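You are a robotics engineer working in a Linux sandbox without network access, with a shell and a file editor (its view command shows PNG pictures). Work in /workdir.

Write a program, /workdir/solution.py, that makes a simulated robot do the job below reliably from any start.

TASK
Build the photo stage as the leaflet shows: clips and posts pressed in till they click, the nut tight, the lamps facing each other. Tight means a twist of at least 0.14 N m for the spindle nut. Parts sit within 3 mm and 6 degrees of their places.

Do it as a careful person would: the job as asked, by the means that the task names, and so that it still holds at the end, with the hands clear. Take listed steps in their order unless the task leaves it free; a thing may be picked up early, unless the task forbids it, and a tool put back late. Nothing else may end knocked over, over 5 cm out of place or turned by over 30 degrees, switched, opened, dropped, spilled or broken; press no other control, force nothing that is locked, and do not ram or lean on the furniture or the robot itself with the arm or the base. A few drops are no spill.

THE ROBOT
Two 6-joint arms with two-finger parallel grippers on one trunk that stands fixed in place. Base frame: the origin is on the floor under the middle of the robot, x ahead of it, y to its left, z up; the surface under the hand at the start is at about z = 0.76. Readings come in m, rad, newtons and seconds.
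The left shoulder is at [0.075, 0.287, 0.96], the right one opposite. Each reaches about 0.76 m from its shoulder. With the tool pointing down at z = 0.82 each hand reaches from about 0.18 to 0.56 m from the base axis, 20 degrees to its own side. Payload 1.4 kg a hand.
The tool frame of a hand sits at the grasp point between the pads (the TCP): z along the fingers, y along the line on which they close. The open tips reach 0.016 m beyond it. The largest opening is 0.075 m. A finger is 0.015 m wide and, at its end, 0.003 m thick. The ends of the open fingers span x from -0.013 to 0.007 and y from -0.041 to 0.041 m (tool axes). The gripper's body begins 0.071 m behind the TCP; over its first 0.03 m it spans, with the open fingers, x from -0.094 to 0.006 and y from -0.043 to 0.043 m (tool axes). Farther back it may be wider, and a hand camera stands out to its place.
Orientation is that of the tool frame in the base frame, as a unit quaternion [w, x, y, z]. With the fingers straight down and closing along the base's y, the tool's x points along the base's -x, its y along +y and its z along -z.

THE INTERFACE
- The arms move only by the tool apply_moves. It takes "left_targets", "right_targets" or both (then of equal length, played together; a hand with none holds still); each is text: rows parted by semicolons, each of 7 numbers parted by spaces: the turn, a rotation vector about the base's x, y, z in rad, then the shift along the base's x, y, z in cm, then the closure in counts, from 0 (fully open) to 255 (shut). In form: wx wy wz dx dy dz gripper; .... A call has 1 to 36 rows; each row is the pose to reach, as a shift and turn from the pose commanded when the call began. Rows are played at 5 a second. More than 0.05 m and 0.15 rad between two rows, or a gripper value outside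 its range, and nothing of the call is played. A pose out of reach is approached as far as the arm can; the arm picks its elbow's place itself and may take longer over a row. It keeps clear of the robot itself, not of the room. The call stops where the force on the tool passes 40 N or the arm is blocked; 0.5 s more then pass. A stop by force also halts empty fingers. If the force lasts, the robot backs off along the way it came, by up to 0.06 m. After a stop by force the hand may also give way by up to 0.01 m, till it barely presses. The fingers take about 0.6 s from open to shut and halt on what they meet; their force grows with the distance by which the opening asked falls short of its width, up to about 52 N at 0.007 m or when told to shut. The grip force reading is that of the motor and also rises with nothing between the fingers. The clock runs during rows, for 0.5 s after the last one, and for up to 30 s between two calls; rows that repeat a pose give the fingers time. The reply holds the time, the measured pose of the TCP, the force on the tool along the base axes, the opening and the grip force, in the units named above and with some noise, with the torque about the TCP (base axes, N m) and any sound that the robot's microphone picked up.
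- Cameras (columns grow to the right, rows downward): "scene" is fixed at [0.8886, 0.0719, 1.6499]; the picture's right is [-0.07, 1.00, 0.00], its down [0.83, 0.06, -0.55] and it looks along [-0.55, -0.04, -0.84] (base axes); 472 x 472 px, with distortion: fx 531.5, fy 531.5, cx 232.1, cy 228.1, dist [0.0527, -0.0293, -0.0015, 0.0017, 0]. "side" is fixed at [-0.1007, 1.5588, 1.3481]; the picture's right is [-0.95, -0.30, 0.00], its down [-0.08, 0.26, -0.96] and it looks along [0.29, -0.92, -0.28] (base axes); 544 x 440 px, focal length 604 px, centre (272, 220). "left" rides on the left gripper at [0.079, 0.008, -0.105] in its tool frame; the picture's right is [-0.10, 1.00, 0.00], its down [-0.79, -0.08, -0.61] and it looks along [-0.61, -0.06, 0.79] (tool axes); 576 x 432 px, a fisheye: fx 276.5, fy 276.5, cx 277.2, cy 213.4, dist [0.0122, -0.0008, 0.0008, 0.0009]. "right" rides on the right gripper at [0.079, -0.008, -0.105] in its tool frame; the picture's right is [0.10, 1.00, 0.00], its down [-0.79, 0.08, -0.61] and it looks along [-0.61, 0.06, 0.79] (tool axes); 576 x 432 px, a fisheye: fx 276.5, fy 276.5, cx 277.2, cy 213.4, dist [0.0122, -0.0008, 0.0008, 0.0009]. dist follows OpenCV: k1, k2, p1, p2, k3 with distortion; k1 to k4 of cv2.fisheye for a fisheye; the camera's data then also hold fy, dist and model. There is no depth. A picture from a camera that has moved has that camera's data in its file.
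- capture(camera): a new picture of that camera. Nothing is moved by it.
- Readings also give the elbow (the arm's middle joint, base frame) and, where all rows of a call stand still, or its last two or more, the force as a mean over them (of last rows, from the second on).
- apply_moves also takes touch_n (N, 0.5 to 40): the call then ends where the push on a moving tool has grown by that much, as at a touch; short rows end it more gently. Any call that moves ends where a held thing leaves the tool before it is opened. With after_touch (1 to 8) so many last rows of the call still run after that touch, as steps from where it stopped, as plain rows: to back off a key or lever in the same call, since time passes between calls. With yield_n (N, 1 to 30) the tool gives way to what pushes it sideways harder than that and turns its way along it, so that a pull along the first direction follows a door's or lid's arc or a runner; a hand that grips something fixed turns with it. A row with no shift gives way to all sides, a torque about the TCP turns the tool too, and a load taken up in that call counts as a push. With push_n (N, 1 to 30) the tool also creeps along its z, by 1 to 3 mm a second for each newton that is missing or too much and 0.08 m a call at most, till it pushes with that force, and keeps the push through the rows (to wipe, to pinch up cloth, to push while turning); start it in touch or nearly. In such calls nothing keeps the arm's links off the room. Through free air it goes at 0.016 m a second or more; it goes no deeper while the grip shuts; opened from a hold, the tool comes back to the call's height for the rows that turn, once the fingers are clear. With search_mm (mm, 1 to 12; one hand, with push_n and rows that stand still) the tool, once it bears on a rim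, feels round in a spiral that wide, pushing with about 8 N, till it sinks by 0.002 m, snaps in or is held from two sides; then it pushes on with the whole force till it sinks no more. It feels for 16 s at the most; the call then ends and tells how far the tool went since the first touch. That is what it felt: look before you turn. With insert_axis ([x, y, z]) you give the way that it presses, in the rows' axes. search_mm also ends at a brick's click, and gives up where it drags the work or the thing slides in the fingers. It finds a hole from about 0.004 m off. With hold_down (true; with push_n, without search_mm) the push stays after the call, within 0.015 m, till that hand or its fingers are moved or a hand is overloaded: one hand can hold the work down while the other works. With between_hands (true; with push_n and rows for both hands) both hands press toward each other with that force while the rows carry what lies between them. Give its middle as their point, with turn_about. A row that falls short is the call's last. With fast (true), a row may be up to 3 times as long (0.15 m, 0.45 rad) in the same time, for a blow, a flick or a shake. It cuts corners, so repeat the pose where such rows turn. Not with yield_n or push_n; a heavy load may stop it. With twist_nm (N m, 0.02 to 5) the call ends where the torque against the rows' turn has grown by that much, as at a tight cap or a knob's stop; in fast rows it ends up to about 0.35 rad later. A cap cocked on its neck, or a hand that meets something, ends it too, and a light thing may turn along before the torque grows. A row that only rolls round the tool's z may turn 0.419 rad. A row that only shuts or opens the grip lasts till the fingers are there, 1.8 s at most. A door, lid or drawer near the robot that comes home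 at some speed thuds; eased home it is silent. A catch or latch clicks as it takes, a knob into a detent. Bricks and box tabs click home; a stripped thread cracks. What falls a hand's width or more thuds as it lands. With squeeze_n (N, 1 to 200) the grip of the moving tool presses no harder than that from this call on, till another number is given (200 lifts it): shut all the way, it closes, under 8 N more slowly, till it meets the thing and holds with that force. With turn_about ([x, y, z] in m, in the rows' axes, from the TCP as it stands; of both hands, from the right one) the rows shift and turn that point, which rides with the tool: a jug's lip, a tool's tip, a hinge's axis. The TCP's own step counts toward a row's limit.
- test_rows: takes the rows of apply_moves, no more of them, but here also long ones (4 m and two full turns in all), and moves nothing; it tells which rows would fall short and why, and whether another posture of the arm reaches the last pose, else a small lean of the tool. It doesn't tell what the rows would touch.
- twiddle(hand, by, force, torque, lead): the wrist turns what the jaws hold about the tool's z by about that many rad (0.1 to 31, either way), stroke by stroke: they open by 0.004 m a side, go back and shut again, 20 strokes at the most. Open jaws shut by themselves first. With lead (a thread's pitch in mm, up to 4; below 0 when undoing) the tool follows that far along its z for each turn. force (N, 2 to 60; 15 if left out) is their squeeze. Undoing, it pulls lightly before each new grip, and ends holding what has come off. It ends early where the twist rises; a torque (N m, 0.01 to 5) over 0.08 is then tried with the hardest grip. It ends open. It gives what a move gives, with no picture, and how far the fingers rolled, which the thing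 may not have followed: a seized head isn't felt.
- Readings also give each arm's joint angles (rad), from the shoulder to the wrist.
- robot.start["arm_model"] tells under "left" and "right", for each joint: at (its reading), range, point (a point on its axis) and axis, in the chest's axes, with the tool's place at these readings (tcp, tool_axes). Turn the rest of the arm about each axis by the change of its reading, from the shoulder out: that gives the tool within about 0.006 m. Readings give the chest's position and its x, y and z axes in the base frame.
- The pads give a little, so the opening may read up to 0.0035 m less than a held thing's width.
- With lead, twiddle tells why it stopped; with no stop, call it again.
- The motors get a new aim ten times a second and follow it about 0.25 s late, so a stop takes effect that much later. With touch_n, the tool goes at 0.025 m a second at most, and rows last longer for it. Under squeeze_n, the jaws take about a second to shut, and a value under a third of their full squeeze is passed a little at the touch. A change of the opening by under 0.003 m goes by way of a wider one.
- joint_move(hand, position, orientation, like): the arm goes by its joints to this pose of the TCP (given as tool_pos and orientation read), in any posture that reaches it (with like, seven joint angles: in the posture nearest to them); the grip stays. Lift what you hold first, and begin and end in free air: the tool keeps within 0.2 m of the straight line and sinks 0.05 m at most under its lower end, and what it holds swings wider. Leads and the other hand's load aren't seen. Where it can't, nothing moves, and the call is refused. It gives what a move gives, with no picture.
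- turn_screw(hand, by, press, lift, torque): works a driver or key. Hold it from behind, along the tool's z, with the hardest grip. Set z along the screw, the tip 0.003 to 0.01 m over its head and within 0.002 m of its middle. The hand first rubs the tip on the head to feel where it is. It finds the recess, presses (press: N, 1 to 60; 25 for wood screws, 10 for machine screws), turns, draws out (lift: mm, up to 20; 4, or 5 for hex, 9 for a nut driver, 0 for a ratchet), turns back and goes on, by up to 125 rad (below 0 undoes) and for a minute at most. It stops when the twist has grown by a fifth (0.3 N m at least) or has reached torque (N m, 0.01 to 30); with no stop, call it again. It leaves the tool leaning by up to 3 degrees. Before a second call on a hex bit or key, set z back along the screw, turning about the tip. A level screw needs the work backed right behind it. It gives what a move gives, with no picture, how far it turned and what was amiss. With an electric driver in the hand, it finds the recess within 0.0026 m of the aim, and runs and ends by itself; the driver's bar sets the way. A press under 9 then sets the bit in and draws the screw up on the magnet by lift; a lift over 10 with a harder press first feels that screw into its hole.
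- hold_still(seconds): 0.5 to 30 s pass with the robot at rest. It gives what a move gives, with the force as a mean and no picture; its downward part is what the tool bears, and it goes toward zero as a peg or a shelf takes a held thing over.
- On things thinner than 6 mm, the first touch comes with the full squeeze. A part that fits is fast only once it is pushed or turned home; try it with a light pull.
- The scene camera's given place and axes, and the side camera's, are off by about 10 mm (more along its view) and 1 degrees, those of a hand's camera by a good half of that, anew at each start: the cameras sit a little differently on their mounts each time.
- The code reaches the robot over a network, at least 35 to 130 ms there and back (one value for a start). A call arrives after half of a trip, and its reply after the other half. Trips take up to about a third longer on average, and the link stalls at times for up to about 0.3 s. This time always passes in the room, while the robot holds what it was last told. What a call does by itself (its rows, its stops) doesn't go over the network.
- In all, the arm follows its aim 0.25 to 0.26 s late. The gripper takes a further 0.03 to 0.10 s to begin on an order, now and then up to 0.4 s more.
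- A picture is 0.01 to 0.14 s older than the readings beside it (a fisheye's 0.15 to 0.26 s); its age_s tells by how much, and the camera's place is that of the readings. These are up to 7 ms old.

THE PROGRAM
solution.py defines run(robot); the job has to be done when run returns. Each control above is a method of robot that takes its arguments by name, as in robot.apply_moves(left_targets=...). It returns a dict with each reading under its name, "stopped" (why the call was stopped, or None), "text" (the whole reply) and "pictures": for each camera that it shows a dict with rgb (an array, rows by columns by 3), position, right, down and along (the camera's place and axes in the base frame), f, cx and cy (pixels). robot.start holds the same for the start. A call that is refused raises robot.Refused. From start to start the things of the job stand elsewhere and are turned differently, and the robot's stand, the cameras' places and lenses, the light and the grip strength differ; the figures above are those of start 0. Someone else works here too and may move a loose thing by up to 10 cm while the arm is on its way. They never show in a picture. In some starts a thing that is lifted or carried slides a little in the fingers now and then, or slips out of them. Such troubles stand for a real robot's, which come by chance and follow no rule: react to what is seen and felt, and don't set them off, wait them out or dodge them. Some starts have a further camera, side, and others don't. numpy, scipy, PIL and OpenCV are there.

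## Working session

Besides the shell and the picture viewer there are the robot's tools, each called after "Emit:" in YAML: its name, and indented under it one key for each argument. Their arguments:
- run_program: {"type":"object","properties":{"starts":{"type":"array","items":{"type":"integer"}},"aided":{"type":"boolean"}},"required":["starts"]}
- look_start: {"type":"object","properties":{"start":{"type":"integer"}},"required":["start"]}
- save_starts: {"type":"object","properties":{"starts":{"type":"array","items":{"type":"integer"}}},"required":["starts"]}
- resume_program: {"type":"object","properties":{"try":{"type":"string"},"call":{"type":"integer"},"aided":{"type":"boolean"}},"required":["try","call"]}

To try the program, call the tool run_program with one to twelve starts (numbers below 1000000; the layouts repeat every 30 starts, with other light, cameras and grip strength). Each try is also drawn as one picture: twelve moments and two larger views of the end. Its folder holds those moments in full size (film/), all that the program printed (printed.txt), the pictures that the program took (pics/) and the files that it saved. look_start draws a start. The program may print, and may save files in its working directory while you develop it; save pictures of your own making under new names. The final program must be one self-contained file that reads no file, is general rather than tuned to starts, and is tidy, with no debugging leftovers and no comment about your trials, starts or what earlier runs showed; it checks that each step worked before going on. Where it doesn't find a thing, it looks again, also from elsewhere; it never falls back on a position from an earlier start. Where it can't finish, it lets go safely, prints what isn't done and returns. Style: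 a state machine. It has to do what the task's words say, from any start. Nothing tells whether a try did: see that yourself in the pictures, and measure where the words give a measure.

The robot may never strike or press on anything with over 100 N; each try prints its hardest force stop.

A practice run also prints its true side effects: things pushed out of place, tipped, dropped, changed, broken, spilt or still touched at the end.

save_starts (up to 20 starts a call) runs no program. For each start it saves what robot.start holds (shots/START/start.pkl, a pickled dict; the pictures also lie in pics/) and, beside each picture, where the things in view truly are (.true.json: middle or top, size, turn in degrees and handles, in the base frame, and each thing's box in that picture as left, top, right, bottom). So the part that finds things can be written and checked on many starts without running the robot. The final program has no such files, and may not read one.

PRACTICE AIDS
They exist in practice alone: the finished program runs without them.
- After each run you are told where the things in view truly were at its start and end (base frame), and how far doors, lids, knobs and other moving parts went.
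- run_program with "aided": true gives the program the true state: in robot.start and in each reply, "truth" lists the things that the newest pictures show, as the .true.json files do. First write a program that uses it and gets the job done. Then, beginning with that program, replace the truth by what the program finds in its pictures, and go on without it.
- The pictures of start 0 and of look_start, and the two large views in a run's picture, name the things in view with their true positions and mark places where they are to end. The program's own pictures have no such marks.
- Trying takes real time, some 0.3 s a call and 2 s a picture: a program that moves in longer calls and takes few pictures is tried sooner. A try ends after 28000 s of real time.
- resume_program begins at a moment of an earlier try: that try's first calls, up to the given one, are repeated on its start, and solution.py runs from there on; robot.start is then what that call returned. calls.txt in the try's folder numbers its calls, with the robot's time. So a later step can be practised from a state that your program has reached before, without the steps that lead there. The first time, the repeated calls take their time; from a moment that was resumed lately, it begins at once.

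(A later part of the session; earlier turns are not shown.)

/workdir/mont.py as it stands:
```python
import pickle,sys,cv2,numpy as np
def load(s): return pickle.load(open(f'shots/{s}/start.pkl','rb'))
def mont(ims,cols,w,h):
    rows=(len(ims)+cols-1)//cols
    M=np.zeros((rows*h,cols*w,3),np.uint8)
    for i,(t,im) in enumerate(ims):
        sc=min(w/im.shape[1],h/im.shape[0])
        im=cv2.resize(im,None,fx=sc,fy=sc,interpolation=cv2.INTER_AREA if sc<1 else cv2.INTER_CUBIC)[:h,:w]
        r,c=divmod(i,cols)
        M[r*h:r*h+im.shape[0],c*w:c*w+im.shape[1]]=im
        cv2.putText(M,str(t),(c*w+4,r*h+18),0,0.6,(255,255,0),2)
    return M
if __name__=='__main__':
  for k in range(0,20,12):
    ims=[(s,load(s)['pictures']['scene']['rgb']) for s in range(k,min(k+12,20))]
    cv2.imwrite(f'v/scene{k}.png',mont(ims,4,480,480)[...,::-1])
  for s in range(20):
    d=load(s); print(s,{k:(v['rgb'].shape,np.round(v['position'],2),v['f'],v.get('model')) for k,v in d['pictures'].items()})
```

```bash
cd /workdir && cat src/fit.py src/parts.py dev.py src/e2.py
```

```text
# ---------------------------------------------------------------- shapes and their outlines

# name: (usual colour, direction in colour space that tells it from an unknown ground)
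PAINTS = {
    'white': ((215, 208, 195), (1, 1, 1)), 'black': ((12, 10, 8), (-1, -1, -1)),
    'finger': ((38, 34, 30), (-1, -1, -1)), 'plate': ((85, 82, 80), None),
    'steel': ((140, 135, 128), None), 'slate': ((55, 56, 62), None), 'wood': ((170, 125, 75), None),
    'yellow': ((190, 155, 20), (1, 1, -2)), 'brass': ((150, 115, 40), (1, 0.6, -1.6)),
    'red': ((175, 35, 25), (2, -1, -1)), 'orange': ((215, 100, 20), (1, -0.2, -0.8)),
    'blue': ((40, 75, 160), (-1, -0.3, 1.3)), 'green': ((30, 95, 35), (-1, 2, -1)),
    'lens': ((150, 125, 75), None),
}
PAINT_NAMES = list(PAINTS)
PAINT_RGB = np.array([p[0] for p in PAINTS.values()], float)
PAINT_AXIS = unit([p[1] or (0, 0, 0) for p in PAINTS.values()])


class Hull:
    """A convex solid; lengths are given in mm."""

    def __init__(self, paint, corners, edges=()):
        self.paint = PAINT_NAMES.index(paint)
        self.corners = np.array(corners, float) / 1000
        self.planes = np.unique(ConvexHull(self.corners).equations.round(7), axis=0)
        self.edges = edges
        self.middle = (self.corners.min(0) + self.corners.max(0)) / 2
        self.size = np.linalg.norm(self.corners - self.middle, axis=1).max()

    def hit(self, o, d):
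        n, off = self.planes[:, :3], self.planes[:, 3]
        slope = d @ n.T
        t = -(o @ n.T + off) / np.where(np.abs(slope) < 1e-12, 1e-12, slope)
        enter = np.where(slope < 0, t, -np.inf)
        near, far = enter.max(1), np.where(slope >= 0, t, np.inf).min(1)
        return np.where((near < far) & (near > 0), near, np.inf), n[enter.argmax(1)]

    def lines(self, eye, step):
        return [segment(self.corners[a], self.corners[b], step) for a, b in self.edges]

    def depth(self, P):
        return (P @ self.planes[:, :3].T + self.planes[:, 3]).max(-1)


class Disc:
    """An upright cylinder; lengths are given in mm."""

    def __init__(self, paint, r, z0, z1, at=(0, 0)):
        self.paint = PAINT_NAMES.index(paint)
        self.r, self.z0, self.z1, self.at = r / 1000, z0 / 1000, z1 / 1000, np.array(at) / 1000
        self.middle = np.r_[self.at, (self.z0 + self.z1) / 2]
        self.size = np.hypot(self.r, (self.z1 - self.z0) / 2)

    def hit(self, o, d):
        c = o[:2] - self.at
        a, b = (d[:, :2] ** 2).sum(1) + 1e-12, d[:, :2] @ c
        disc = b * b - a * (c @ c - self.r ** 2)
        root = np.sqrt(np.maximum(disc, 0))
        dz = np.where(np.abs(d[:, 2]) < 1e-12, 1e-12, d[:, 2])
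        t0, t1 = (self.z0 - o[2]) / dz, (self.z1 - o[2]) / dz
        wall, cap = (-b - root) / a, np.minimum(t0, t1)
        near, far = np.maximum(wall, cap), np.minimum((-b + root) / a, np.maximum(t0, t1))
        n = np.zeros_like(d)
        n[:, :2] = (c + d[:, :2] * near[:, None]) / self.r * (wall > cap)[:, None]
        n[:, 2] = -np.sign(dz) * (wall <= cap)
        return np.where((disc > 0) & (near < far) & (near > 0), near, np.inf), n

    def lines(self, eye, step):
        a = np.linspace(0, 2 * np.pi, max(12, int(2 * np.pi * self.r / step)), endpoint=False)
        ring, along = np.c_[np.cos(a), np.sin(a), 0 * a], np.c_[-np.sin(a), np.cos(a), 0 * a]
        out = [(ring * self.r + np.r_[self.at, self.z1], along)]
        if self.z1 - self.z0 > 0.001:
            out.append((ring * self.r + np.r_[self.at, self.z0], along))
            c = eye[:2] - self.at
            if np.linalg.norm(c) > self.r:
                for s in (-1, 1):
                    b = np.arctan2(c[1], c[0]) + s * np.arccos(self.r / np.linalg.norm(c))
                    p = self.at + self.r * np.array([np.cos(b), np.sin(b)])
                    out.append(segment(np.r_[p, self.z0], np.r_[p, self.z1], step))
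        return out

    def depth(self, P):
        side = np.linalg.norm(P[..., :2] - self.at, axis=-1) - self.r
        return np.maximum(side, np.maximum(self.z0 - P[..., 2], P[..., 2] - self.z1))


def segment(a, b, step):
    length = np.linalg.norm(b - a)
    n = int(length / step + 0.3)
    s = (np.arange(n) + 1.0) / (n + 1)
    return a + s[:, None] * (b - a), np.tile((b - a) / length, (n, 1))


def box(paint, xs, ys, zs, drawn=True):
    corners = [(x, y, z) for z in zs for y in ys for x in xs]
    edges = [(a, a + k) for a in range(8) for k in (1, 2, 4) if not a & k]
    thin = [k for k, v in zip((1, 2, 4), (xs, ys, zs)) if abs(v[1] - v[0]) < 1]
    edges = [(a, b) for a, b in edges if all(a & b & k for k in thin)]
    return Hull(paint, corners, edges if drawn else ())


def cast(bodies, eye, rays):
    """Distance, paint, normal and body of what the rays meet first; a body is (solids, pose)."""
    n = len(rays)
    dist, paint, normal, which = np.full(n, np.inf), np.full(n, -1), np.zeros((n, 3)), np.full(n, -1)
    for i, (solids, T) in enumerate(bodies):
        o, d = apply(inv(T), eye), rays @ T[:3, :3]
        for s in solids:
            c = s.middle - o
            near = np.flatnonzero(c @ c - (d @ c) ** 2 < s.size ** 2)
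            if len(near):
                t, nrm = s.hit(o, d[near])
                first = t < dist[near]
                k = near[first]
                dist[k], paint[k], normal[k], which[k] = t[first], s.paint, nrm[first] @ T[:3, :3].T, i
    return dist, paint, normal, which


class Outline:
    """Points on the edges of a shape that a camera sees, and the colour step to be expected at each."""

    def __init__(self, view, cam, solids, T, others=(), spacing=2.5, limit=420):
        eye = apply(inv(T), cam[:3, 3])
        step = spacing * max(np.linalg.norm(eye - solids[0].middle), 0.06) / view.f[0]
        lines = [line for s in solids for line in s.lines(eye, step)]
        self.P, self.D = (np.concatenate([line[i] for line in lines]) for i in (0, 1))
        self.axis = np.zeros_like(self.P)
        self.weight = np.ones(len(self.P))
        self.view, self.cam = view, cam
        self.keep(view.inside(self.at(T)[0], 5))
        if not len(self.P):
            return
        uv, n = self.at(T)
        reach = np.linalg.norm(self.P - eye, axis=1)
        offsets = np.array([-0.4, 0.4, -2.5, 2.5])[:, None, None]
        rays = view.bearing((uv + offsets * n).reshape(-1, 2)) @ cam[:3, :3].T
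        dist, paint, normal, which = (v.reshape((4, len(uv)) + v.shape[1:])
                                      for v in cast([(solids, T)] + list(others), cam[:3, 3], rays))
        seen = (dist[:2].min(0) > reach - 0.0045) & (which[:2] == 0).any(0)
        seen &= ~((which[2:] > 0) & (dist[2:] < reach - 0.002)).any(0)
        turn = (normal[0] * normal[1]).sum(1)
        with np.errstate(invalid='ignore'):
            crease = (paint[0] == paint[1]) & ((turn < 0.6) | (np.abs(dist[0] - dist[1]) > 0.005) & (turn < 0.9))
        a, b = paint[0], paint[1]
        both = (a >= 0) & (b >= 0)
        contrast = PAINT_RGB[b] - PAINT_RGB[a]
        lone = PAINT_AXIS[b] * (b >= 0)[:, None] - PAINT_AXIS[a] * (a >= 0)[:, None]
        sure = both & (np.linalg.norm(contrast, axis=1) > 110)
        self.axis = np.where(sure[:, None], unit(contrast), unit(lone))
        self.weight = np.where(crease, 0.4, 1.0)
        self.keep(seen & (crease | (a != b)))
        if len(self.P) > limit:
            self.keep(np.linspace(0, len(self.P) - 1, limit).astype(int))

    def keep(self, k):
        self.P, self.D, self.axis, self.weight = self.P[k], self.D[k], self.axis[k], self.weight[k]

    def at(self, T):
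        """Pixels and picture normals of the points."""
        M = inv(self.cam) @ T
        uv = self.view.lens(apply(M, self.P))
        d = unit(self.view.lens(apply(M, self.P + 1e-4 * self.D)) - uv)
        return uv, np.c_[-d[:, 1], d[:, 0]]

    def slopes(self, T):
        """Pixel shifts for a turn about the shape's origin and for a shift."""
        uv = self.at(T)[0]
        return np.stack([(self.view.project(apply(nudged(T, e), self.P), self.cam) - uv) / 1e-5
                         for e in np.eye(6) * 1e-5], -1)

    def strength(self, g):
        """How well colour gradients (..., point, colour) agree with the expected steps."""
        signed = np.abs(self.axis).sum(1) > 0
        return np.where(signed, (g * self.axis).sum(-1), 0.8 * np.linalg.norm(g, axis=-1))


def nudged(T, e):
    return pose(rot(e[:3]) @ T[:3, :3], T[:3, 3] + e[3:])


def offset(A, B):
    """The nudge that takes pose B to pose A."""
    return np.r_[rotvec(A[:3, :3] @ B[:3, :3].T), A[:3, 3] - B[:3, 3]]


def spread(tilt, turn, level, height):
    """A covariance of nudges from standard deviations in degrees and mm."""
    return np.diag(np.r_[np.radians([tilt, tilt, turn]), np.array([level, level, height]) / 1000] ** 2)


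def gradients(view):
    if not hasattr(view, 'slope'):
        smooth = cv2.GaussianBlur(view.img, (0, 0), 0.8)
        level = cv2.GaussianBlur(view.img.max(2), (0, 0), 2.0)[..., None] + 20
        view.slope = [cv2.Sobel(smooth, cv2.CV_32F, dx, 1 - dx) / (8 * level) for dx in (1, 0)]
    return view.slope


def edge_score(s):
    return s / (np.abs(s) + 0.05)


def sweep(line, T, cov, tries=2500):
    """The pose within the spread at which the outline lies best on the picture's edges, and its score."""
    few = line.__class__.__new__(line.__class__)
    few.__dict__.update(line.__dict__)
    few.keep(np.linspace(0, len(line.P) - 1, min(len(line.P), 140)).astype(int))
    uv, n = few.at(T)
    J = few.slopes(T)
    w, V = np.linalg.eigh(cov)
    root = V * np.sqrt(np.maximum(w, 0))
    A = J @ root
    w, V = np.linalg.eigh(np.einsum('nia,nib->ab', A, A) / len(uv))
    pixels, V = np.sqrt(np.maximum(w[::-1][:4], 1e-9)), V[:, ::-1][:, :4]
    pitch = 1.3
    while np.prod(2 * np.floor(2.5 * pixels / pitch) + 1) > tries:
        pitch *= 1.08
    axes = [np.arange(-k, k + 1) * pitch / p for p, k in zip(pixels, np.floor(2.5 * pixels / pitch))]
    grid = np.stack(np.meshgrid(*axes), -1).reshape(-1, 4)
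    steps = grid @ (root @ V).T
    at = uv + np.einsum('nia,ka->kni', J, steps)
    gx, gy = (line.view.sample(at, g) for g in gradients(line.view))
    score = edge_score(few.strength(gx * n[:, :1] + gy * n[:, 1:])) @ few.weight / few.weight.sum()
    best = np.argmax(score - 0.006 * (grid ** 2).sum(1))
    return nudged(T, steps[best]), score[best]


def find_edges(line, T, reach):
    """Along each normal: the offset of the nearest fitting edge, and its strength."""
    uv, n = line.at(T)
    t = np.arange(-reach - 2.0, reach + 2.01, 0.5)
    at = uv + t[:, None, None] * n
    side = np.c_[n[:, 1], -n[:, 0]] * 0.8
    profile = sum(line.view.sample(at + k * side) for k in (-1, 0, 1)) / 3
    g = (profile[3:-1] - profile[1:-3]) * 0.34 + (profile[4:] - profile[:-4]) * 0.33
    s = line.strength(g) / (profile.max(2).mean(0) + 20)
    t = t[2:-2]
    peak = (s[1:-1] >= s[:-2]) & (s[1:-1] > s[2:])
    k = 1 + np.argmax(np.where(peak, s[1:-1], 0) * np.exp(-0.5 * (t[1:-1, None] / (0.7 * reach)) ** 2), axis=0)
    i = np.arange(len(uv))
    a, b, c = s[k - 1, i], s[k, i], s[k + 1, i]
    found = peak[k - 1, i] & (b > 0.012)
    return t[k] + np.clip(0.25 * (a - c) / np.minimum(a - 2 * b + c, -1e-9), -0.5, 0.5), b * found


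class Match:
    """A fitted pose, the information that the picture gave on it, and how well the outline is borne out."""

    def __init__(self, T, info=None, quality=0.0, count=0, score=0.0, line=None):
        self.T, self.quality, self.count, self.score, self.line = T, quality, count, score, line
        self.info = np.zeros((6, 6)) if info is None else info
        self.pull = np.zeros(6)


def fit(view, cam, solids, T0, cov, others=(), start=None, search=True, outline=Outline):
    """Fits a shape's outline to a picture, beginning at T0 with the spread cov."""
    T = T0 if start is None else start
    prior = np.linalg.inv(cov + 1e-12 * np.eye(6))
    line = outline(view, cam, solids, T, others)
    if len(line.P) < 10:
        return Match(T)
    if search:
        T = sweep(line, T, cov)[0]
    for i, reach in enumerate((4, 3, 3, 2, 2, 2)):
        if i in (0, 3):
            line = outline(view, cam, solids, T, others)
            if len(line.P) < 10:
                return Match(T)
        d, s = find_edges(line, T, reach)
        J = np.einsum('ni,nia->na', line.at(T)[1], line.slopes(T))
        base = line.weight * np.minimum(s / 0.08, 1) / 0.35 ** 2 / np.sqrt(max(1, len(d) / 12))
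        e, away = np.zeros(6), offset(T, T0)
        for _ in range(5):
            w = base / (1 + ((d - J @ e) / (0.3 * reach)) ** 2) ** 2
            info = (J * w[:, None]).T @ J
            e = np.linalg.solve(info + prior, J.T @ (w * d) - prior @ away)
        T = nudged(T, e)
    left = d - J @ e
    good = (s > 0.02) & (np.abs(left) < 1.0)
    match = Match(T, info, good @ line.weight / line.weight.sum(), int(good.sum()),
                  (edge_score(s) * np.exp(-0.5 * (left / 0.8) ** 2)) @ line.weight / line.weight.sum(), line)
    match.pull = J.T @ (w * left)
    return match


# ---------------------------------------------------------------- the gripper

def finger_solids(width):
    half = width * 500
    side = [(6.3, 0, 16), (-6, 0, 16), (6.3, 2.6, 16), (-6, 2.6, 16), (6.3, 8.5, -14), (6.3, 2, -50),
            (6.3, 25, -50), (6.3, 26, -70), (6.3, 4, -70), (-75, 4, -62), (-75, 20, -70)]
    fingers = [Hull('finger', [(x, s * (half + y), z) for x, y, z in side]) for s in (-1, 1)]
    return fingers + [box('finger', (-94, 8), (-46, 46), (-170, -68), drawn=False)]


class FingerOutline(Outline):
    """The edges of the fingers, which the hand's own camera always sees from the same side."""
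    EDGES = [((-15.9, 0, 4), (-46.1, 1.93, -30), 1, 16), ((6.2, 3.14, 13), (6.05, 5.94, -2), -1, 9),
             ((6.33, 8.57, -14), (6.3, 21.14, -44), -1, 18), ((6.3, 1, 15.65), (6.3, 2, 15.65), -1, 3)]

    def __init__(self, view, cam, width, T, others=()):
        P, D = [], []
        for s in (-1, 1):
            for a, b, way, n in self.EDGES:
                a, b = (np.array(v) / 1000 * [1, s, 1] + [0, s * width / 2, 0] for v in (a, b))
                P.append(np.linspace(a, b, n))
                D.append(np.tile(unit(b - a) * way * s, (n, 1)))
        self.P, self.D = np.concatenate(P), np.concatenate(D)
        self.axis, self.weight = np.tile(unit([1, 1, 1]), (len(self.P), 1)), np.ones(len(self.P))
        self.view, self.cam = view, cam
import pickle,sys,os,json,glob
for f in os.environ.get('PARTS','kin cam fit parts').split():
    exec(open(f'/workdir/src/{f}.py').read())
from scipy.optimize import least_squares
from mont import mont,load
np.set_printoptions(precision=4,suppress=True,linewidth=170)
def draw(view,line,T,sc=3,box=None,gam=0.7,pad=25):
    uv,n=line.at(T); d,s=find_edges(line,T,2)
    if box is None:
        lo=np.maximum(uv.min(0)-pad,0).astype(int); hi=np.minimum(uv.max(0)+pad,[view.w,view.h]).astype(int)
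    else: lo=np.array(box[:2]);hi=lo+box[2:]
    im=(((view.rgb[lo[1]:hi[1],lo[0]:hi[0]]/255.)**gam)*255).astype(np.uint8)
    im=cv2.resize(im,None,fx=sc,fy=sc,interpolation=cv2.INTER_CUBIC)
    for p,dd,ss in zip(uv,d,s):
        c=(0,255,0) if ss>0.02 and abs(dd)<1 else (255,0,255)
        q=((p-lo+.5)*sc-.5)
        cv2.circle(im,tuple((q*16).astype(int)),16,c,-1,cv2.LINE_AA,4)
    return im
def save(name,ims,cols=4,w=480,h=360):
    cv2.imwrite(f'/workdir/v/{name}.png',mont([(t,np.ascontiguousarray(i)) for t,i in ims],cols,w,h)[...,::-1])
def paramfit(make,p,obs,sig,cov=None,iters=4,verbose=True):
    """obs: list of [view,cam,T,others]; poses refined in place"""
    p=np.array(p,float);p0=p.copy();sig=np.array(sig,float)*np.ones(len(p));cov=spread(1,1,2,2) if cov is None else cov
    for it in range(iters):
        H=np.diag(1/sig**2);g=(p0-p)/sig**2;S=make(p);Q=[]
        Sp=[make(p+np.eye(len(p))[a]*1e-3) for a in range(len(p))]
        for o in obs:
            v,cam,T,others=o[:4]
            m=fit(v,cam,S,o[4] if len(o)>4 else T,cov,others,start=T,search=False)
            if m.line is None: continue
            o[2]=T=m.T;L=m.line;Q.append(m.quality)
            L=Outline(v,cam,S,T,others,limit=1500)
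            eye=apply(inv(T),cam[:3,3]);step=2.5*max(np.linalg.norm(eye-S[0].middle),.06)/v.f[0]
            allP=lambda S:np.concatenate([l[0] for s in S for l in s.lines(eye,step)])
            A=allP(S);idx=np.array([np.abs(A-q).sum(1).argmin() for q in L.P])
            uv,n=L.at(T);d,s=find_edges(L,T,3 if it<2 else 2)
            Jp=[]
            for a in range(len(p)):
                B=allP(Sp[a])
                Jp.append(((v.project(apply(T,B[idx]),cam)-uv)*n).sum(1)/1e-3 if len(B)==len(A) else np.zeros(len(idx)))
            Jp=np.array(Jp).T;Jx=np.einsum('ni,nia->na',n,L.slopes(T))
            w=L.weight*np.minimum(s/.08,1)/(1+(d/(1.5 if it<2 else .7))**2)**2/.35**2
            Hxx=(Jx*w[:,None]).T@Jx+np.linalg.inv(cov);Hpx=(Jp*w[:,None]).T@Jx;K=Hpx@np.linalg.inv(Hxx)
            H+=(Jp*w[:,None]).T@Jp-K@Hpx.T;g+=Jp.T@(w*d)-K@(Jx.T@(w*d))
        p+=np.linalg.solve(H,g)
    if verbose: print('p',p.round(2),'\nsd',np.sqrt(np.diag(np.linalg.inv(H))).round(2),'q',np.round(Q,2))
    return p
def nominal(h):
    s=SIDE[h]; u,_,vt=np.linalg.svd(np.array([[-.0975*s,.9952,0],[-.7868,-.0770*s,-.6123],[-.6093,-.0597*s,.7907]]).T)
    return pose(u@vt,[0.079,0.0077*s,-0.1046])
import pickle,time
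def run(robot):
    s=robot.start
    t00=time.time(); print('wall',t00)
    cmd={h:read_pose(s,h) for h in HANDS}
    last={h:s for h in HANDS}
    log=[]
    def go(h,T,g=0,hold=0,tag='',**kw):
        A=cmd[h]; qa=inverse(h,A); qb=inverse(h,T)
        n=1
        while True:
            Ts=[forward(h,qa+(qb-qa)*(i/n)) for i in range(n+1)]
            if all(gap(a,b)[0]<0.045 and gap(a,b)[1]<0.14 for a,b in zip(Ts,Ts[1:])): break
            n+=1
        Ts=Ts[1:]+[T]*hold
        rows=[' '.join('%.6f'%v for v in list(rotvec(X[:3,:3]@A[:3,:3].T))+list((X[:3,3]-A[:3,3])*100))+' %d'%g for X in Ts]
        t=time.time()
        r=robot.apply_moves(**{h+'_targets':';'.join(rows)},**kw)
        cmd[h]=T; last[h]=r
        q=joints_of(h,r[h+'_joint angles'])
        print(tag,h[0],n,'mv',np.round((qb-qa)*1000).astype(int),'lag',np.round((qb-q)*1000).astype(int),'mm',np.round((T-read_pose(r,h))[:3,3]*1000,1),r['stopped'],[k for k in r if 'reach' in k],round(time.time()-t,1))
        log.append(dict(kind='move',hand=h,qc=qb,q=q,T=read_pose(r,h),Tc=T,f=r[h+'_wrist_force']))
        return r
    def jm(h,T):
        x,y,z,w=Rotation.from_matrix(T[:3,:3]).as_quat()
        t=time.time()
        r=robot.joint_move(hand=h,position=list(T[:3,3]),orientation=[w,x,y,z]); cmd[h]=T; last[h]=r
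        print('jm',h,np.round((inverse(h,T)-joints_of(h,r[h+'_joint angles']))*1000),r['time'],round(time.time()-t,1))
    def cap(h):
        t=time.time()
        r=robot.capture(camera=h); print('cap',round(time.time()-t,1))
        log.append(dict(kind='pic',hand=h,pic=r['pictures'][h],Ts={k:read_pose(last[k],k) for k in HANDS},w={k:last[k][k+'_width'] for k in HANDS}))
    jm('right',tool_pose([0.35,-0.25,0.92],0.1,0.3))
    jm('left',tool_pose([0.35,0.3,0.98],0.0,0.0))
    h='right'
    go(h,cmd[h],tag='hold');go(h,cmd[h],tag='hold',hold=8)
    for j in range(1):
        for d in [60,0,5,5,5,-20,-20,-10,-10,-10,-5,0,60,10]:
            go(h,forward(h,inverse(h,cmd[h])+d*0.001*np.array([1,1,-1,1,1,1])),tag='step')
    go(h,tool_pose([0.45,-0.2,1.05],0.0,1.0),hold=2); cap(h)
    for g in (128,255): go(h,cmd[h],g=g,hold=4); cap(h)
    go(h,tool_pose([0.40,-0.08,0.98],0.0,0.3),hold=2)
    for hd,p in((-1.57,[0.38,0.0,1.0]),(-1.3,[0.33,0.0,0.97])):
        T=tool_pose(p,hd,0.7)
        T=shifted(T,[0,0.04,0])
        print(leeway('left',T))
        go('left',T,g=0,hold=2); cap('left')
    pickle.dump(log,open('log.pkl','wb'))
    print('wall',time.time()-t00)
```

```bash
cd /workdir && ls v | head -100; ls runs; cat g9.py | head -60; cat g11.py; cat g8.py
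```

```text
a.png
scene0.png
scene12.png
002_start1
004_start0
005_start0
006_start2
006_start3
006_start7
006_start9
from dev import *
D=pickle.load(open('g8.pkl','rb')); _,X=pickle.load(open('g6.pkl','rb'))
TB=pose(None,[.492,.05,.788])
def grav(h,q):
    P,A,T=chain(h,q)
    ms=[(1,1.2,(P[1]+P[2])/2),(2,1.0,(P[2]+P[3])/2),(3,.45,(P[3]+P[4])/2),(5,1.0,apply(T,[-.035,0,-.1]))]
    return np.array([sum(A[j]@np.cross(c-P[j],[0,0,-9.81*m]) for k,m,c in ms if k>=j) for j in range(6)])
for h in HANDS:
    d=[e for e in D if e['hand']==h]; d0=load(0)
    M=inv(read_pose(d0,h))@View(d0['pictures'][h]).T
    print(h,len(d),'finger mount',X[(0,h)]*([57.3]*3+[1000]*3))
    print('cam-read vs fk',np.mean([offset(e['read'],forward(h,e['q'])@nominal(h)) for e in d],0)*1000,np.std([offset(e['read'],forward(h,e['q'])@nominal(h)) for e in d],0)*1000)
    for e in d:
        qq=inverse(h,e['read']@inv(nominal(h))); e['g']=grav(h,e['q'])
    for name,use in [('off',0),('+grav',1),('+dir',2),('+gravsign',3),('+links',4)]:
        def res(x,prior=True):
            r=[]
            for e in d:
                dq=x[:6]*.01+(use>0)*x[12:18]*.01*e['g']+(use in(2,4))*x[18:24]*.01*e['dir']+(use==3)*x[18:24]*.01*np.tanh(e['g']/.2)
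                T=forward(h,e['q']+dq)@inv(forward(h,e['q']))@e['read']@inv(nominal(h))
                T=nudged(T@nudged(nominal(h),x[6:12]*.001),np.r_[0,0,0,x[24:27]*.001*(use==4)])
                o=offset(T@inv(e['cam'])@TB,TB)
                r.append(o*1000)
            r=np.array(r)
            return np.r_[(r*[.3,.3,.3,1,1,1]).ravel(),x[:6]/5,x[6:9]/6,x[9:12]/5,x[12:24]/2,x[24:]/5] if prior else r
        x=least_squares(res,np.zeros(27)).x
        print(name,'rms',res(x,False).std(0).round(2),'off',(x[:6]*10).round(),'mount',(x[6:9]*.0573).round(2),x[9:12].round(1),'g',(x[12:18]*10).round(1),'dir',(x[18:24]*10).round(1),x[24:].round(1))
exec(open('g9.py').read().split('for h in HANDS')[0])
def jac(h,q):
    P,A,T=chain(h,q); return np.vstack([A.T,np.cross(A,T[:3,3]-P).T])
for h in HANDS:
    d=[e for e in D if e['hand']==h]
    for e in d:
        e['g']=grav(h,e['q']); C=np.linalg.inv(e['info'])+spread(.12,.12,.5,.5); e['W']=np.linalg.cholesky(np.linalg.inv(C)).T
    print(h,'meas sd',np.median([np.sqrt(np.diag(np.linalg.inv(e['info']))) for e in d],0)*1000)
    for name,use in [('lag','ogl'),('lag','oglb'),('lagt','oglbt'),('lagts','oglbts')]:
        U=lambda c:c in use
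        def res(x,prior=True):
            r=[];raw=[]
            for e in d:
                dq=x[:6]*.01+U('g')*x[12:18]*.01*e['g']+U('d')*x[18:24]*.01*e['dir']+U('l')*x[18:24]*.01*np.clip(e['lag']/[.005,.02,.02,.02,.015,.015],-1,1)+U('s')*x[29:35]*.01*(e['q']-[0,.8,1,1,0,0])
                T=forward(h,e['q']+dq)@inv(forward(h,e['q']))@e['read']@inv(nominal(h))
                T=T@nudged(nominal(h),x[6:12]*.001)
                T=pose(rot(np.r_[x[27:29],0]*.001*U('t')),x[24:27]*.001*U('b')+shoulder(h))@shifted(T,-shoulder(h))
                o=offset(T@inv(e['cam'])@TB,TB)
                r.append(e['W']@o);raw.append(o*1000)
            return np.r_[np.ravel(r),x[:6]/5,(x[6:12]-X[(0,h)]*1000)/[2,2,2,.5,.5,.5],x[12:18]/1,x[18:24]/1,x[24:27]/3,x[27:29]/10,x[29:]/1] if prior else np.array(raw)
        s=least_squares(res,np.zeros(35),loss='cauchy',f_scale=2);x=s.x
        print(name,round(s.cost*2),'rms',res(x,False).std(0).round(1),'off',(x[:6]*10).round(),'m',x[9:12].round(1),'g',(x[13:18]*10).round(1),'d',(x[18:24]*10).round(1),'b',x[24:29].round(1),'s',(x[29:]*10).round() if U('s') else '')
        if use=='oglbt' and h=='right':
            for e,r in zip(d,res(x,False)): print('   ',r.round(1),(e['lag']*1000).round(),np.sqrt(np.diag(np.linalg.inv(e['info'])))[[0,5]].round(4)*1000)
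from dev import *
L0=pickle.load(open('runs/005_start0/log.pkl','rb'))
log=[]
for i,e in enumerate(L0):
    if e['kind']=='pic': e['lag']=L0[i-1]['qc']-L0[i-1]['q']; e['dir']=np.sign(L0[i-1]['q']-[x for x in L0[:i-1] if x['kind']=='move' and x['hand']==e['hand']][-1]['q']); log.append(e)
def make(p):
    S=[box('plate',(-p[14],p[15]),(-p[6],p[6]),(-p[0],0)),Disc('steel',p[1],0,p[2],(p[3],0))]
    for s in(-1,1):
        S+=[Disc('white',p[4],0,.05,(-45,s*100)),Disc('black',p[7],0,.1,(-45,s*100)),
            box('white',(p[8]-p[10],p[8]+p[10]),(s*p[9]-p[11],s*p[9]+p[11]),(0,.05)),box('black',(p[8]-p[12],p[8]+p[12]),(s*p[9]-p[13],s*p[9]+p[13]),(0,.1))]
    return S
p=[22,3.8,36.6,-12,9.4,0,119.2,5.3,66,56,9.8,12.4,5.1,8.5,84.5,84.5]
x,obs,Ts=pickle.load(open('g1.pkl','rb'))
TB=pose(None,[.492,.05,.788]);O=[]
import time
for i,e in enumerate(log):
    v=View(e['pic']);h=e['hand']
    j,Tj=min([(j,T) for j,T in Ts if log[j]['hand']==h],key=lambda a:gap(log[a[0]]['T'],e['T'])[0]+.1*gap(log[a[0]]['T'],e['T'])[1])
    cam=shifted(Tj,[.0026,0,.004])@inv(View(log[j]['pic']).T)@v.T
    oth=[(finger_solids(0),cam@inv(nominal(h)))];t=time.time()
    m=fit(v,cam,make(p),TB,spread(1.5,1.5,6,5),oth)
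    if m.quality>.7: O.append([v,cam,m.T,oth,m.T,e])
    else: print(i,m.quality)
print(time.time()-t)
p=paramfit(make,p,O,3,iters=3,cov=spread(3,3,10,10),verbose=True)
out=[]
for v,cam,T,oth,_,e in O:
    m=fit(v,cam,make(p),T,spread(3,3,10,10),oth,search=False)
    out.append(dict(hand=e['hand'],q=e['q'],T=e['T'],read=v.T,lag=e['lag'],dir=e['dir'],cam=TB@inv(m.T)@cam,info=m.info))
pickle.dump(out,open('g8.pkl','wb'))
```

View /workdir/start0/pics/000_scene.png

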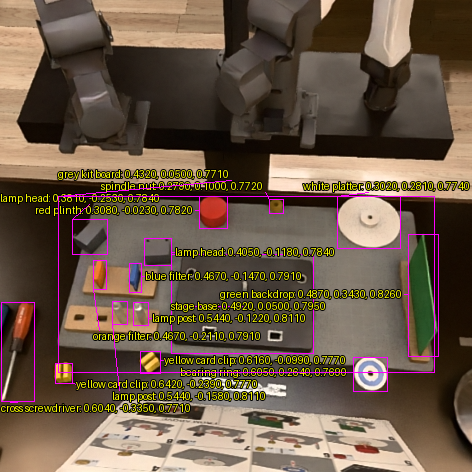

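```bash
cd /workdir && ls runs/004_start0/pics runs/002_start1/pics runs/006_start7/pics pics | head -80; cat m2.py crop.py mont.py tt.py; cat src/e1.py
```

```text
pics:

runs/002_start1/pics:
000_left.json
000_left.png
000_right.json
000_right.png
000_scene.json
000_scene.png
000_side.json
000_side.png

runs/004_start0/pics:
000_left.json
000_left.png
000_right.json
000_right.png
000_scene.json
000_scene.png
000_side.json
000_side.png
003_left.json
003_left.png
006_left.json
006_left.png
008_left.json
008_left.png
010_left.json
010_left.png
012_left.json
012_left.png
015_left.json
015_left.png
017_left.json
017_left.png
019_left.json
019_left.png
021_left.json
021_left.png
024_left.json
024_left.png

runs/006_start7/pics:
000_left.json
000_left.png
000_right.json
000_right.png
000_scene.json
000_scene.png
000_side.json
000_side.png
023_right.json
023_right.png
025_right.json
025_right.png
028_right.json
028_right.png
032_left.json
032_left.png
034_left.json
034_left.png
import sys,cv2,numpy as np,os
from mont import mont
out=sys.argv[1]; cols=int(sys.argv[2]); sc=float(sys.argv[3]); rot=int(sys.argv[4])
ims=[]
for f in sys.argv[5:]:
    im=cv2.imread(f)
    if rot: im=im[::-1,::-1]
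    ims.append((os.path.basename(f)[:-4],np.ascontiguousarray(im)))
cv2.imwrite(out,mont(ims,cols,int(576*sc),int(432*sc)))
import sys,cv2,numpy as np
# crop.py out scale gamma cols file:x0,y0,w,h ...   (raw picture coordinates, with ticks)
out=sys.argv[1];sc=float(sys.argv[2]);gam=float(sys.argv[3]);cols=int(sys.argv[4]);T=[]
for a in sys.argv[5:]:
    f,b=a.split(':');x,y,w,h=map(int,b.split(','))
    im=cv2.imread(f)[y:y+h,x:x+w]
    im=(((im/255.)**gam)*255).astype(np.uint8)
    im=cv2.resize(im,None,fx=sc,fy=sc,interpolation=cv2.INTER_CUBIC)
    for u in range(-(-x//20)*20,x+w,20): p=int((u-x+.5)*sc);cv2.line(im,(p,0),(p,8),(0,255,255));cv2.putText(im,str(u),(p-12,20),0,.35,(0,255,255))
    for u in range(-(-y//20)*20,y+h,20): p=int((u-y+.5)*sc);cv2.line(im,(0,p),(8,p),(0,255,255));cv2.putText(im,str(u),(10,p+4),0,.35,(0,255,255))
    T.append(im)
H=max(t.shape[0] for t in T);W=max(t.shape[1] for t in T)
M=np.zeros((H*(-(-len(T)//cols)),W*cols,3),np.uint8)
for i,t in enumerate(T): r,c=divmod(i,cols);M[r*H:r*H+t.shape[0],c*W:c*W+t.shape[1]]=t
cv2.imwrite(out,M)
import pickle,sys,cv2,numpy as np
def load(s): return pickle.load(open(f'shots/{s}/start.pkl','rb'))
def mont(ims,cols,w,h):
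    rows=(len(ims)+cols-1)//cols
    M=np.zeros((rows*h,cols*w,3),np.uint8)
    for i,(t,im) in enumerate(ims):
        sc=min(w/im.shape[1],h/im.shape[0])
        im=cv2.resize(im,None,fx=sc,fy=sc,interpolation=cv2.INTER_AREA if sc<1 else cv2.INTER_CUBIC)[:h,:w]
        r,c=divmod(i,cols)
        M[r*h:r*h+im.shape[0],c*w:c*w+im.shape[1]]=im
        cv2.putText(M,str(t),(c*w+4,r*h+18),0,0.6,(255,255,0),2)
    return M
if __name__=='__main__':
  for k in range(0,20,12):
    ims=[(s,load(s)['pictures']['scene']['rgb']) for s in range(k,min(k+12,20))]
    cv2.imwrite(f'v/scene{k}.png',mont(ims,4,480,480)[...,::-1])
  for s in range(20):
    d=load(s); print(s,{k:(v['rgb'].shape,np.round(v['position'],2),v['f'],v.get('model')) for k,v in d['pictures'].items()})
import json,glob,sys
for s in range(30):
    T={}
    for c in ['scene','left','right','side']:
        try: d=json.load(open(f'shots/{s}/pics/000_{c}.true.json'))
        except: continue
        for t in d['things']:
            if 'yaw' not in t: 
                if s<5 and c=='scene': print(t)
                t['yaw']=999
            T[(t['name'],tuple(t['centre']))]=t
    out=[]
    for (n,c),t in sorted(T.items()):
        if n.split()[-1] in ('screwdriver','block','filter','post'): continue
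        out.append(f"{n.split()[-1]}({c[0]*1000:.0f},{c[1]*1000:.0f},{c[2]*1000:.0f};{t['yaw']:.0f}{'/t%d'%t['tilt'] if t.get('tilt',0)>3 else ''})")
    print(s,' '.join(out))
import pickle,time
def run(robot):
    s=robot.start
    cmd={h:read_pose(s,h) for h in HANDS}
    last={h:s for h in HANDS}
    log=[]
    rng=np.random.default_rng(1)
    def go(h,T,g=0,hold=2):
        A=cmd[h]; qa=inverse(h,A); qb=inverse(h,T)
        n=1
        while True:
            Ts=[forward(h,qa+(qb-qa)*(i/n)) for i in range(n+1)]
            if all(gap(a,b)[0]<0.045 and gap(a,b)[1]<0.14 for a,b in zip(Ts,Ts[1:])): break
            n+=1
        Ts=Ts[1:]+[T]*hold
        rows=[' '.join('%.5f'%v for v in list(rotvec(X[:3,:3]@A[:3,:3].T))+list((X[:3,3]-A[:3,3])*100))+' %d'%g for X in Ts]
        t=time.time()
        r=robot.apply_moves(**{h+'_targets':';'.join(rows)})
        cmd[h]=T; last[h]=r
        q=joints_of(h,r[h+'_joint angles'])
        print(h,n,'move',np.round(qb-qa,2),'lag',np.round((qb-q)*1000),r['stopped'],[k for k in r if 'reach' in k],round(time.time()-t,2))
        log.append(dict(kind='move',hand=h,qc=qb,q=q,T=read_pose(r,h),Tc=T,f=r[h+'_wrist_force']))
        return r
    def cap(h,cam=None):
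        r=robot.capture(camera=cam or h)
        log.append(dict(kind='pic',hand=h,cam=cam or h,pic=r['pictures'][cam or h],q=joints_of(h,last[h][h+'_joint angles']),T=read_pose(last[h],h),truth=r.get('truth')))
    B=np.array([t['centre'] for t in s['truth'] if t['name']=='stage base'][0])
    park={h:tool_pose([0.25,0.42*SIDE[h],1.02],0.5*SIDE[h],0) for h in HANDS}
    for h in HANDS: go(h,park[h])
    for h in HANDS:
        k=0
        while k<22:
            hd=np.arctan2(*(B-shoulder(h))[1::-1])
            p=B+[rng.uniform(-.08,.08),rng.uniform(-.08,.08),0]; p[2]=rng.uniform(0.88,0.99)
            T=tool_pose(p,hd+rng.uniform(-1.3,1.3),rng.uniform(-0.3,0.5))
            T[:3,:3]=rot(np.array([-np.sin(hd),np.cos(hd),0])*-rng.uniform(0,0.3))@T[:3,:3]
            if leeway(h,T)<0.08: continue
            cam=apply(T,[0.079,0,-0.105]); al=T[:3,:3]@[-0.61,0,0.79]
            d=T[:3,:3].T@unit(B-cam)
            if unit(B-cam)@al<0.8 or d@[-0.79,0,-0.61]>0.0 or cam[2]<0.93: continue
            qa=inverse(h,cmd[h]); qb=inverse(h,T)
            if min(forward(h,qa+(qb-qa)*u)[2,3] for u in np.linspace(0,1,9))<0.875: continue
            k+=1
            go(h,T,255); cap(h)
        go(h,shifted(cmd[h],[0,0,0.0]),0)
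        go(h,park[h])
    pickle.dump(log,open('log.pkl','wb'))
```

```bash
cd /workdir && python m2.py v/a.png 3 0.9 1 runs/004_start0/pics/0{03,06,08,10,12,15,17,19,21}_left.png
```

```text
(no output)
```

View /workdir/v/a.png

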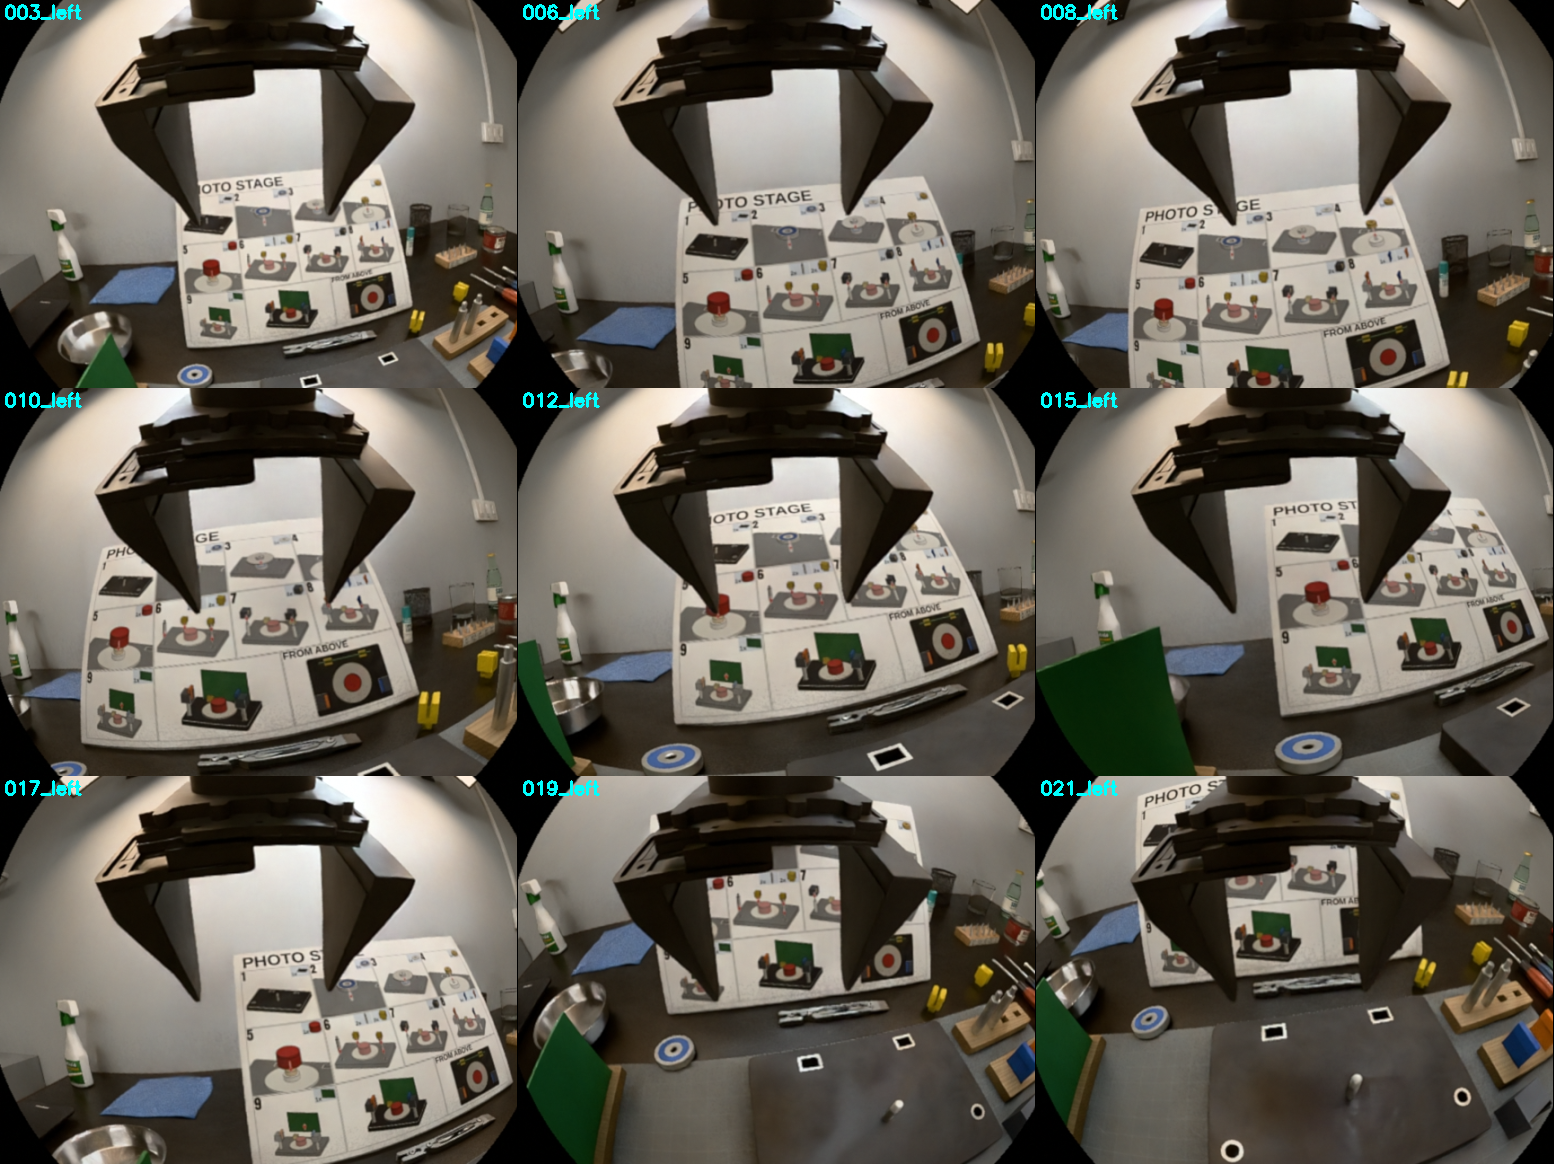

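```bash
cd /workdir && python m2.py v/a.png 2 1.3 1 runs/006_start7/pics/03{2,4}_left.png runs/006_start9/pics/03{2,4}_left.png; head -c 1500 runs/006_start7/calls.txt; df -h /workdir | tail -1; python - <<'E'
from dev import *
d=load(0); print({k:v for k,v in d.items() if k not in('pictures','text','arm_model')}); print(d['text'][:1500])
E
```

```text
1 1.0 s joint_move
2 2.3 s joint_move
3 3.1 s apply_moves
4 5.5 s apply_moves
5 6.5 s apply_moves
6 7.3 s apply_moves
7 8.1 s apply_moves
8 8.8 s apply_moves
9 9.6 s apply_moves
10 10.4 s apply_moves
11 11.2 s apply_moves
12 12.0 s apply_moves
13 12.8 s apply_moves
14 13.6 s apply_moves
15 14.3 s apply_moves
16 15.1 s apply_moves
17 16.2 s apply_moves
18 17.0 s apply_moves
19 19.4 s apply_moves
20 19.5 s capture
21 21.3 s apply_moves
22 21.3 s capture
23 23.1 s apply_moves
24 23.2 s capture
25 25.4 s apply_moves
26 29.0 s apply_moves
27 29.1 s capture
28 30.5 s apply_moves
29 30.6 s capture
/dev/vda        252G  1.7G   80G   2% /
{'stopped': None, 'time': 0.0, 'left_tool_pos': [0.2624, 0.0856, 0.9875], 'left_orientation': [0.01, 0.007, 1.0, -0.003], 'left_wrist_force': [0.0, -0.4, -0.1], 'left_ft_torque': [0.01, -0.01, -0.01], 'left_width': 0.075, 'left_finger_force': 0.0, 'left_joint angles': [0.721, 0.19, 0.0, 1.583, 1.347, 1.578, 0.707], 'left_elbow': [0.1102, 0.2533, 1.2207], 'right_tool_pos': [0.2879, -0.1672, 0.9872], 'right_orientation': [0.002, -0.004, 1.0, 0.011], 'right_wrist_force': [-0.3, 0.0, 0.1], 'right_ft_torque': [0.0, 0.01, 0.01], 'right_width': 0.0748, 'right_finger_force': 0.1, 'right_joint angles': [0.445, 0.105, 0.0, 1.686, 1.337, 1.552, 0.436], 'right_elbow': [0.1031, -0.2772, 1.2241], 'chest position': [0.0001, 0.0, 0.9599], 'chest axes': [[1.0, -0.0002, 0.0], [0.0002, 1.0, 0.0], [0.0, 0.0, 1.0]]}
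time: 0.0
left_tool_pos: [0.2624, 0.0856, 0.9875]
left_orientation: [0.01, 0.007, 1.0, -0.003]
left_wrist_force: [0.0, -0.4, -0.1]
left_ft_torque: [0.01, -0.01, -0.01]
left_width: 0.075
left_finger_force: 0.0
left_joint angles: [0.721, 0.19, 0.0, 1.583, 1.347, 1.578, 0.707]
left_elbow: [0.1102, 0.2533, 1.2207]
right_tool_pos: [0.2879, -0.1672, 0.9872]
right_orientation: [0.002, -0.004, 1.0, 0.011]
right_wrist_force: [-0.3, 0.0, 0.1]
right_ft_torque: [0.0, 0.01, 0.01]
right_width: 0.0748
right_finger_force: 0.1
right_joint angles: [0.445, 0.105, 0.0, 1.686, 1.337, 1.552, 0.436]
right_elbow: [0.1031, -0.2772, 1.2241]
chest position: [0.0001, 0.0, 0.9599]
chest axes: [[1.0, -0.0002, 0.0], [0.0002, 1.0, 0.0], [0.0, 0.0, 1.0]]
```

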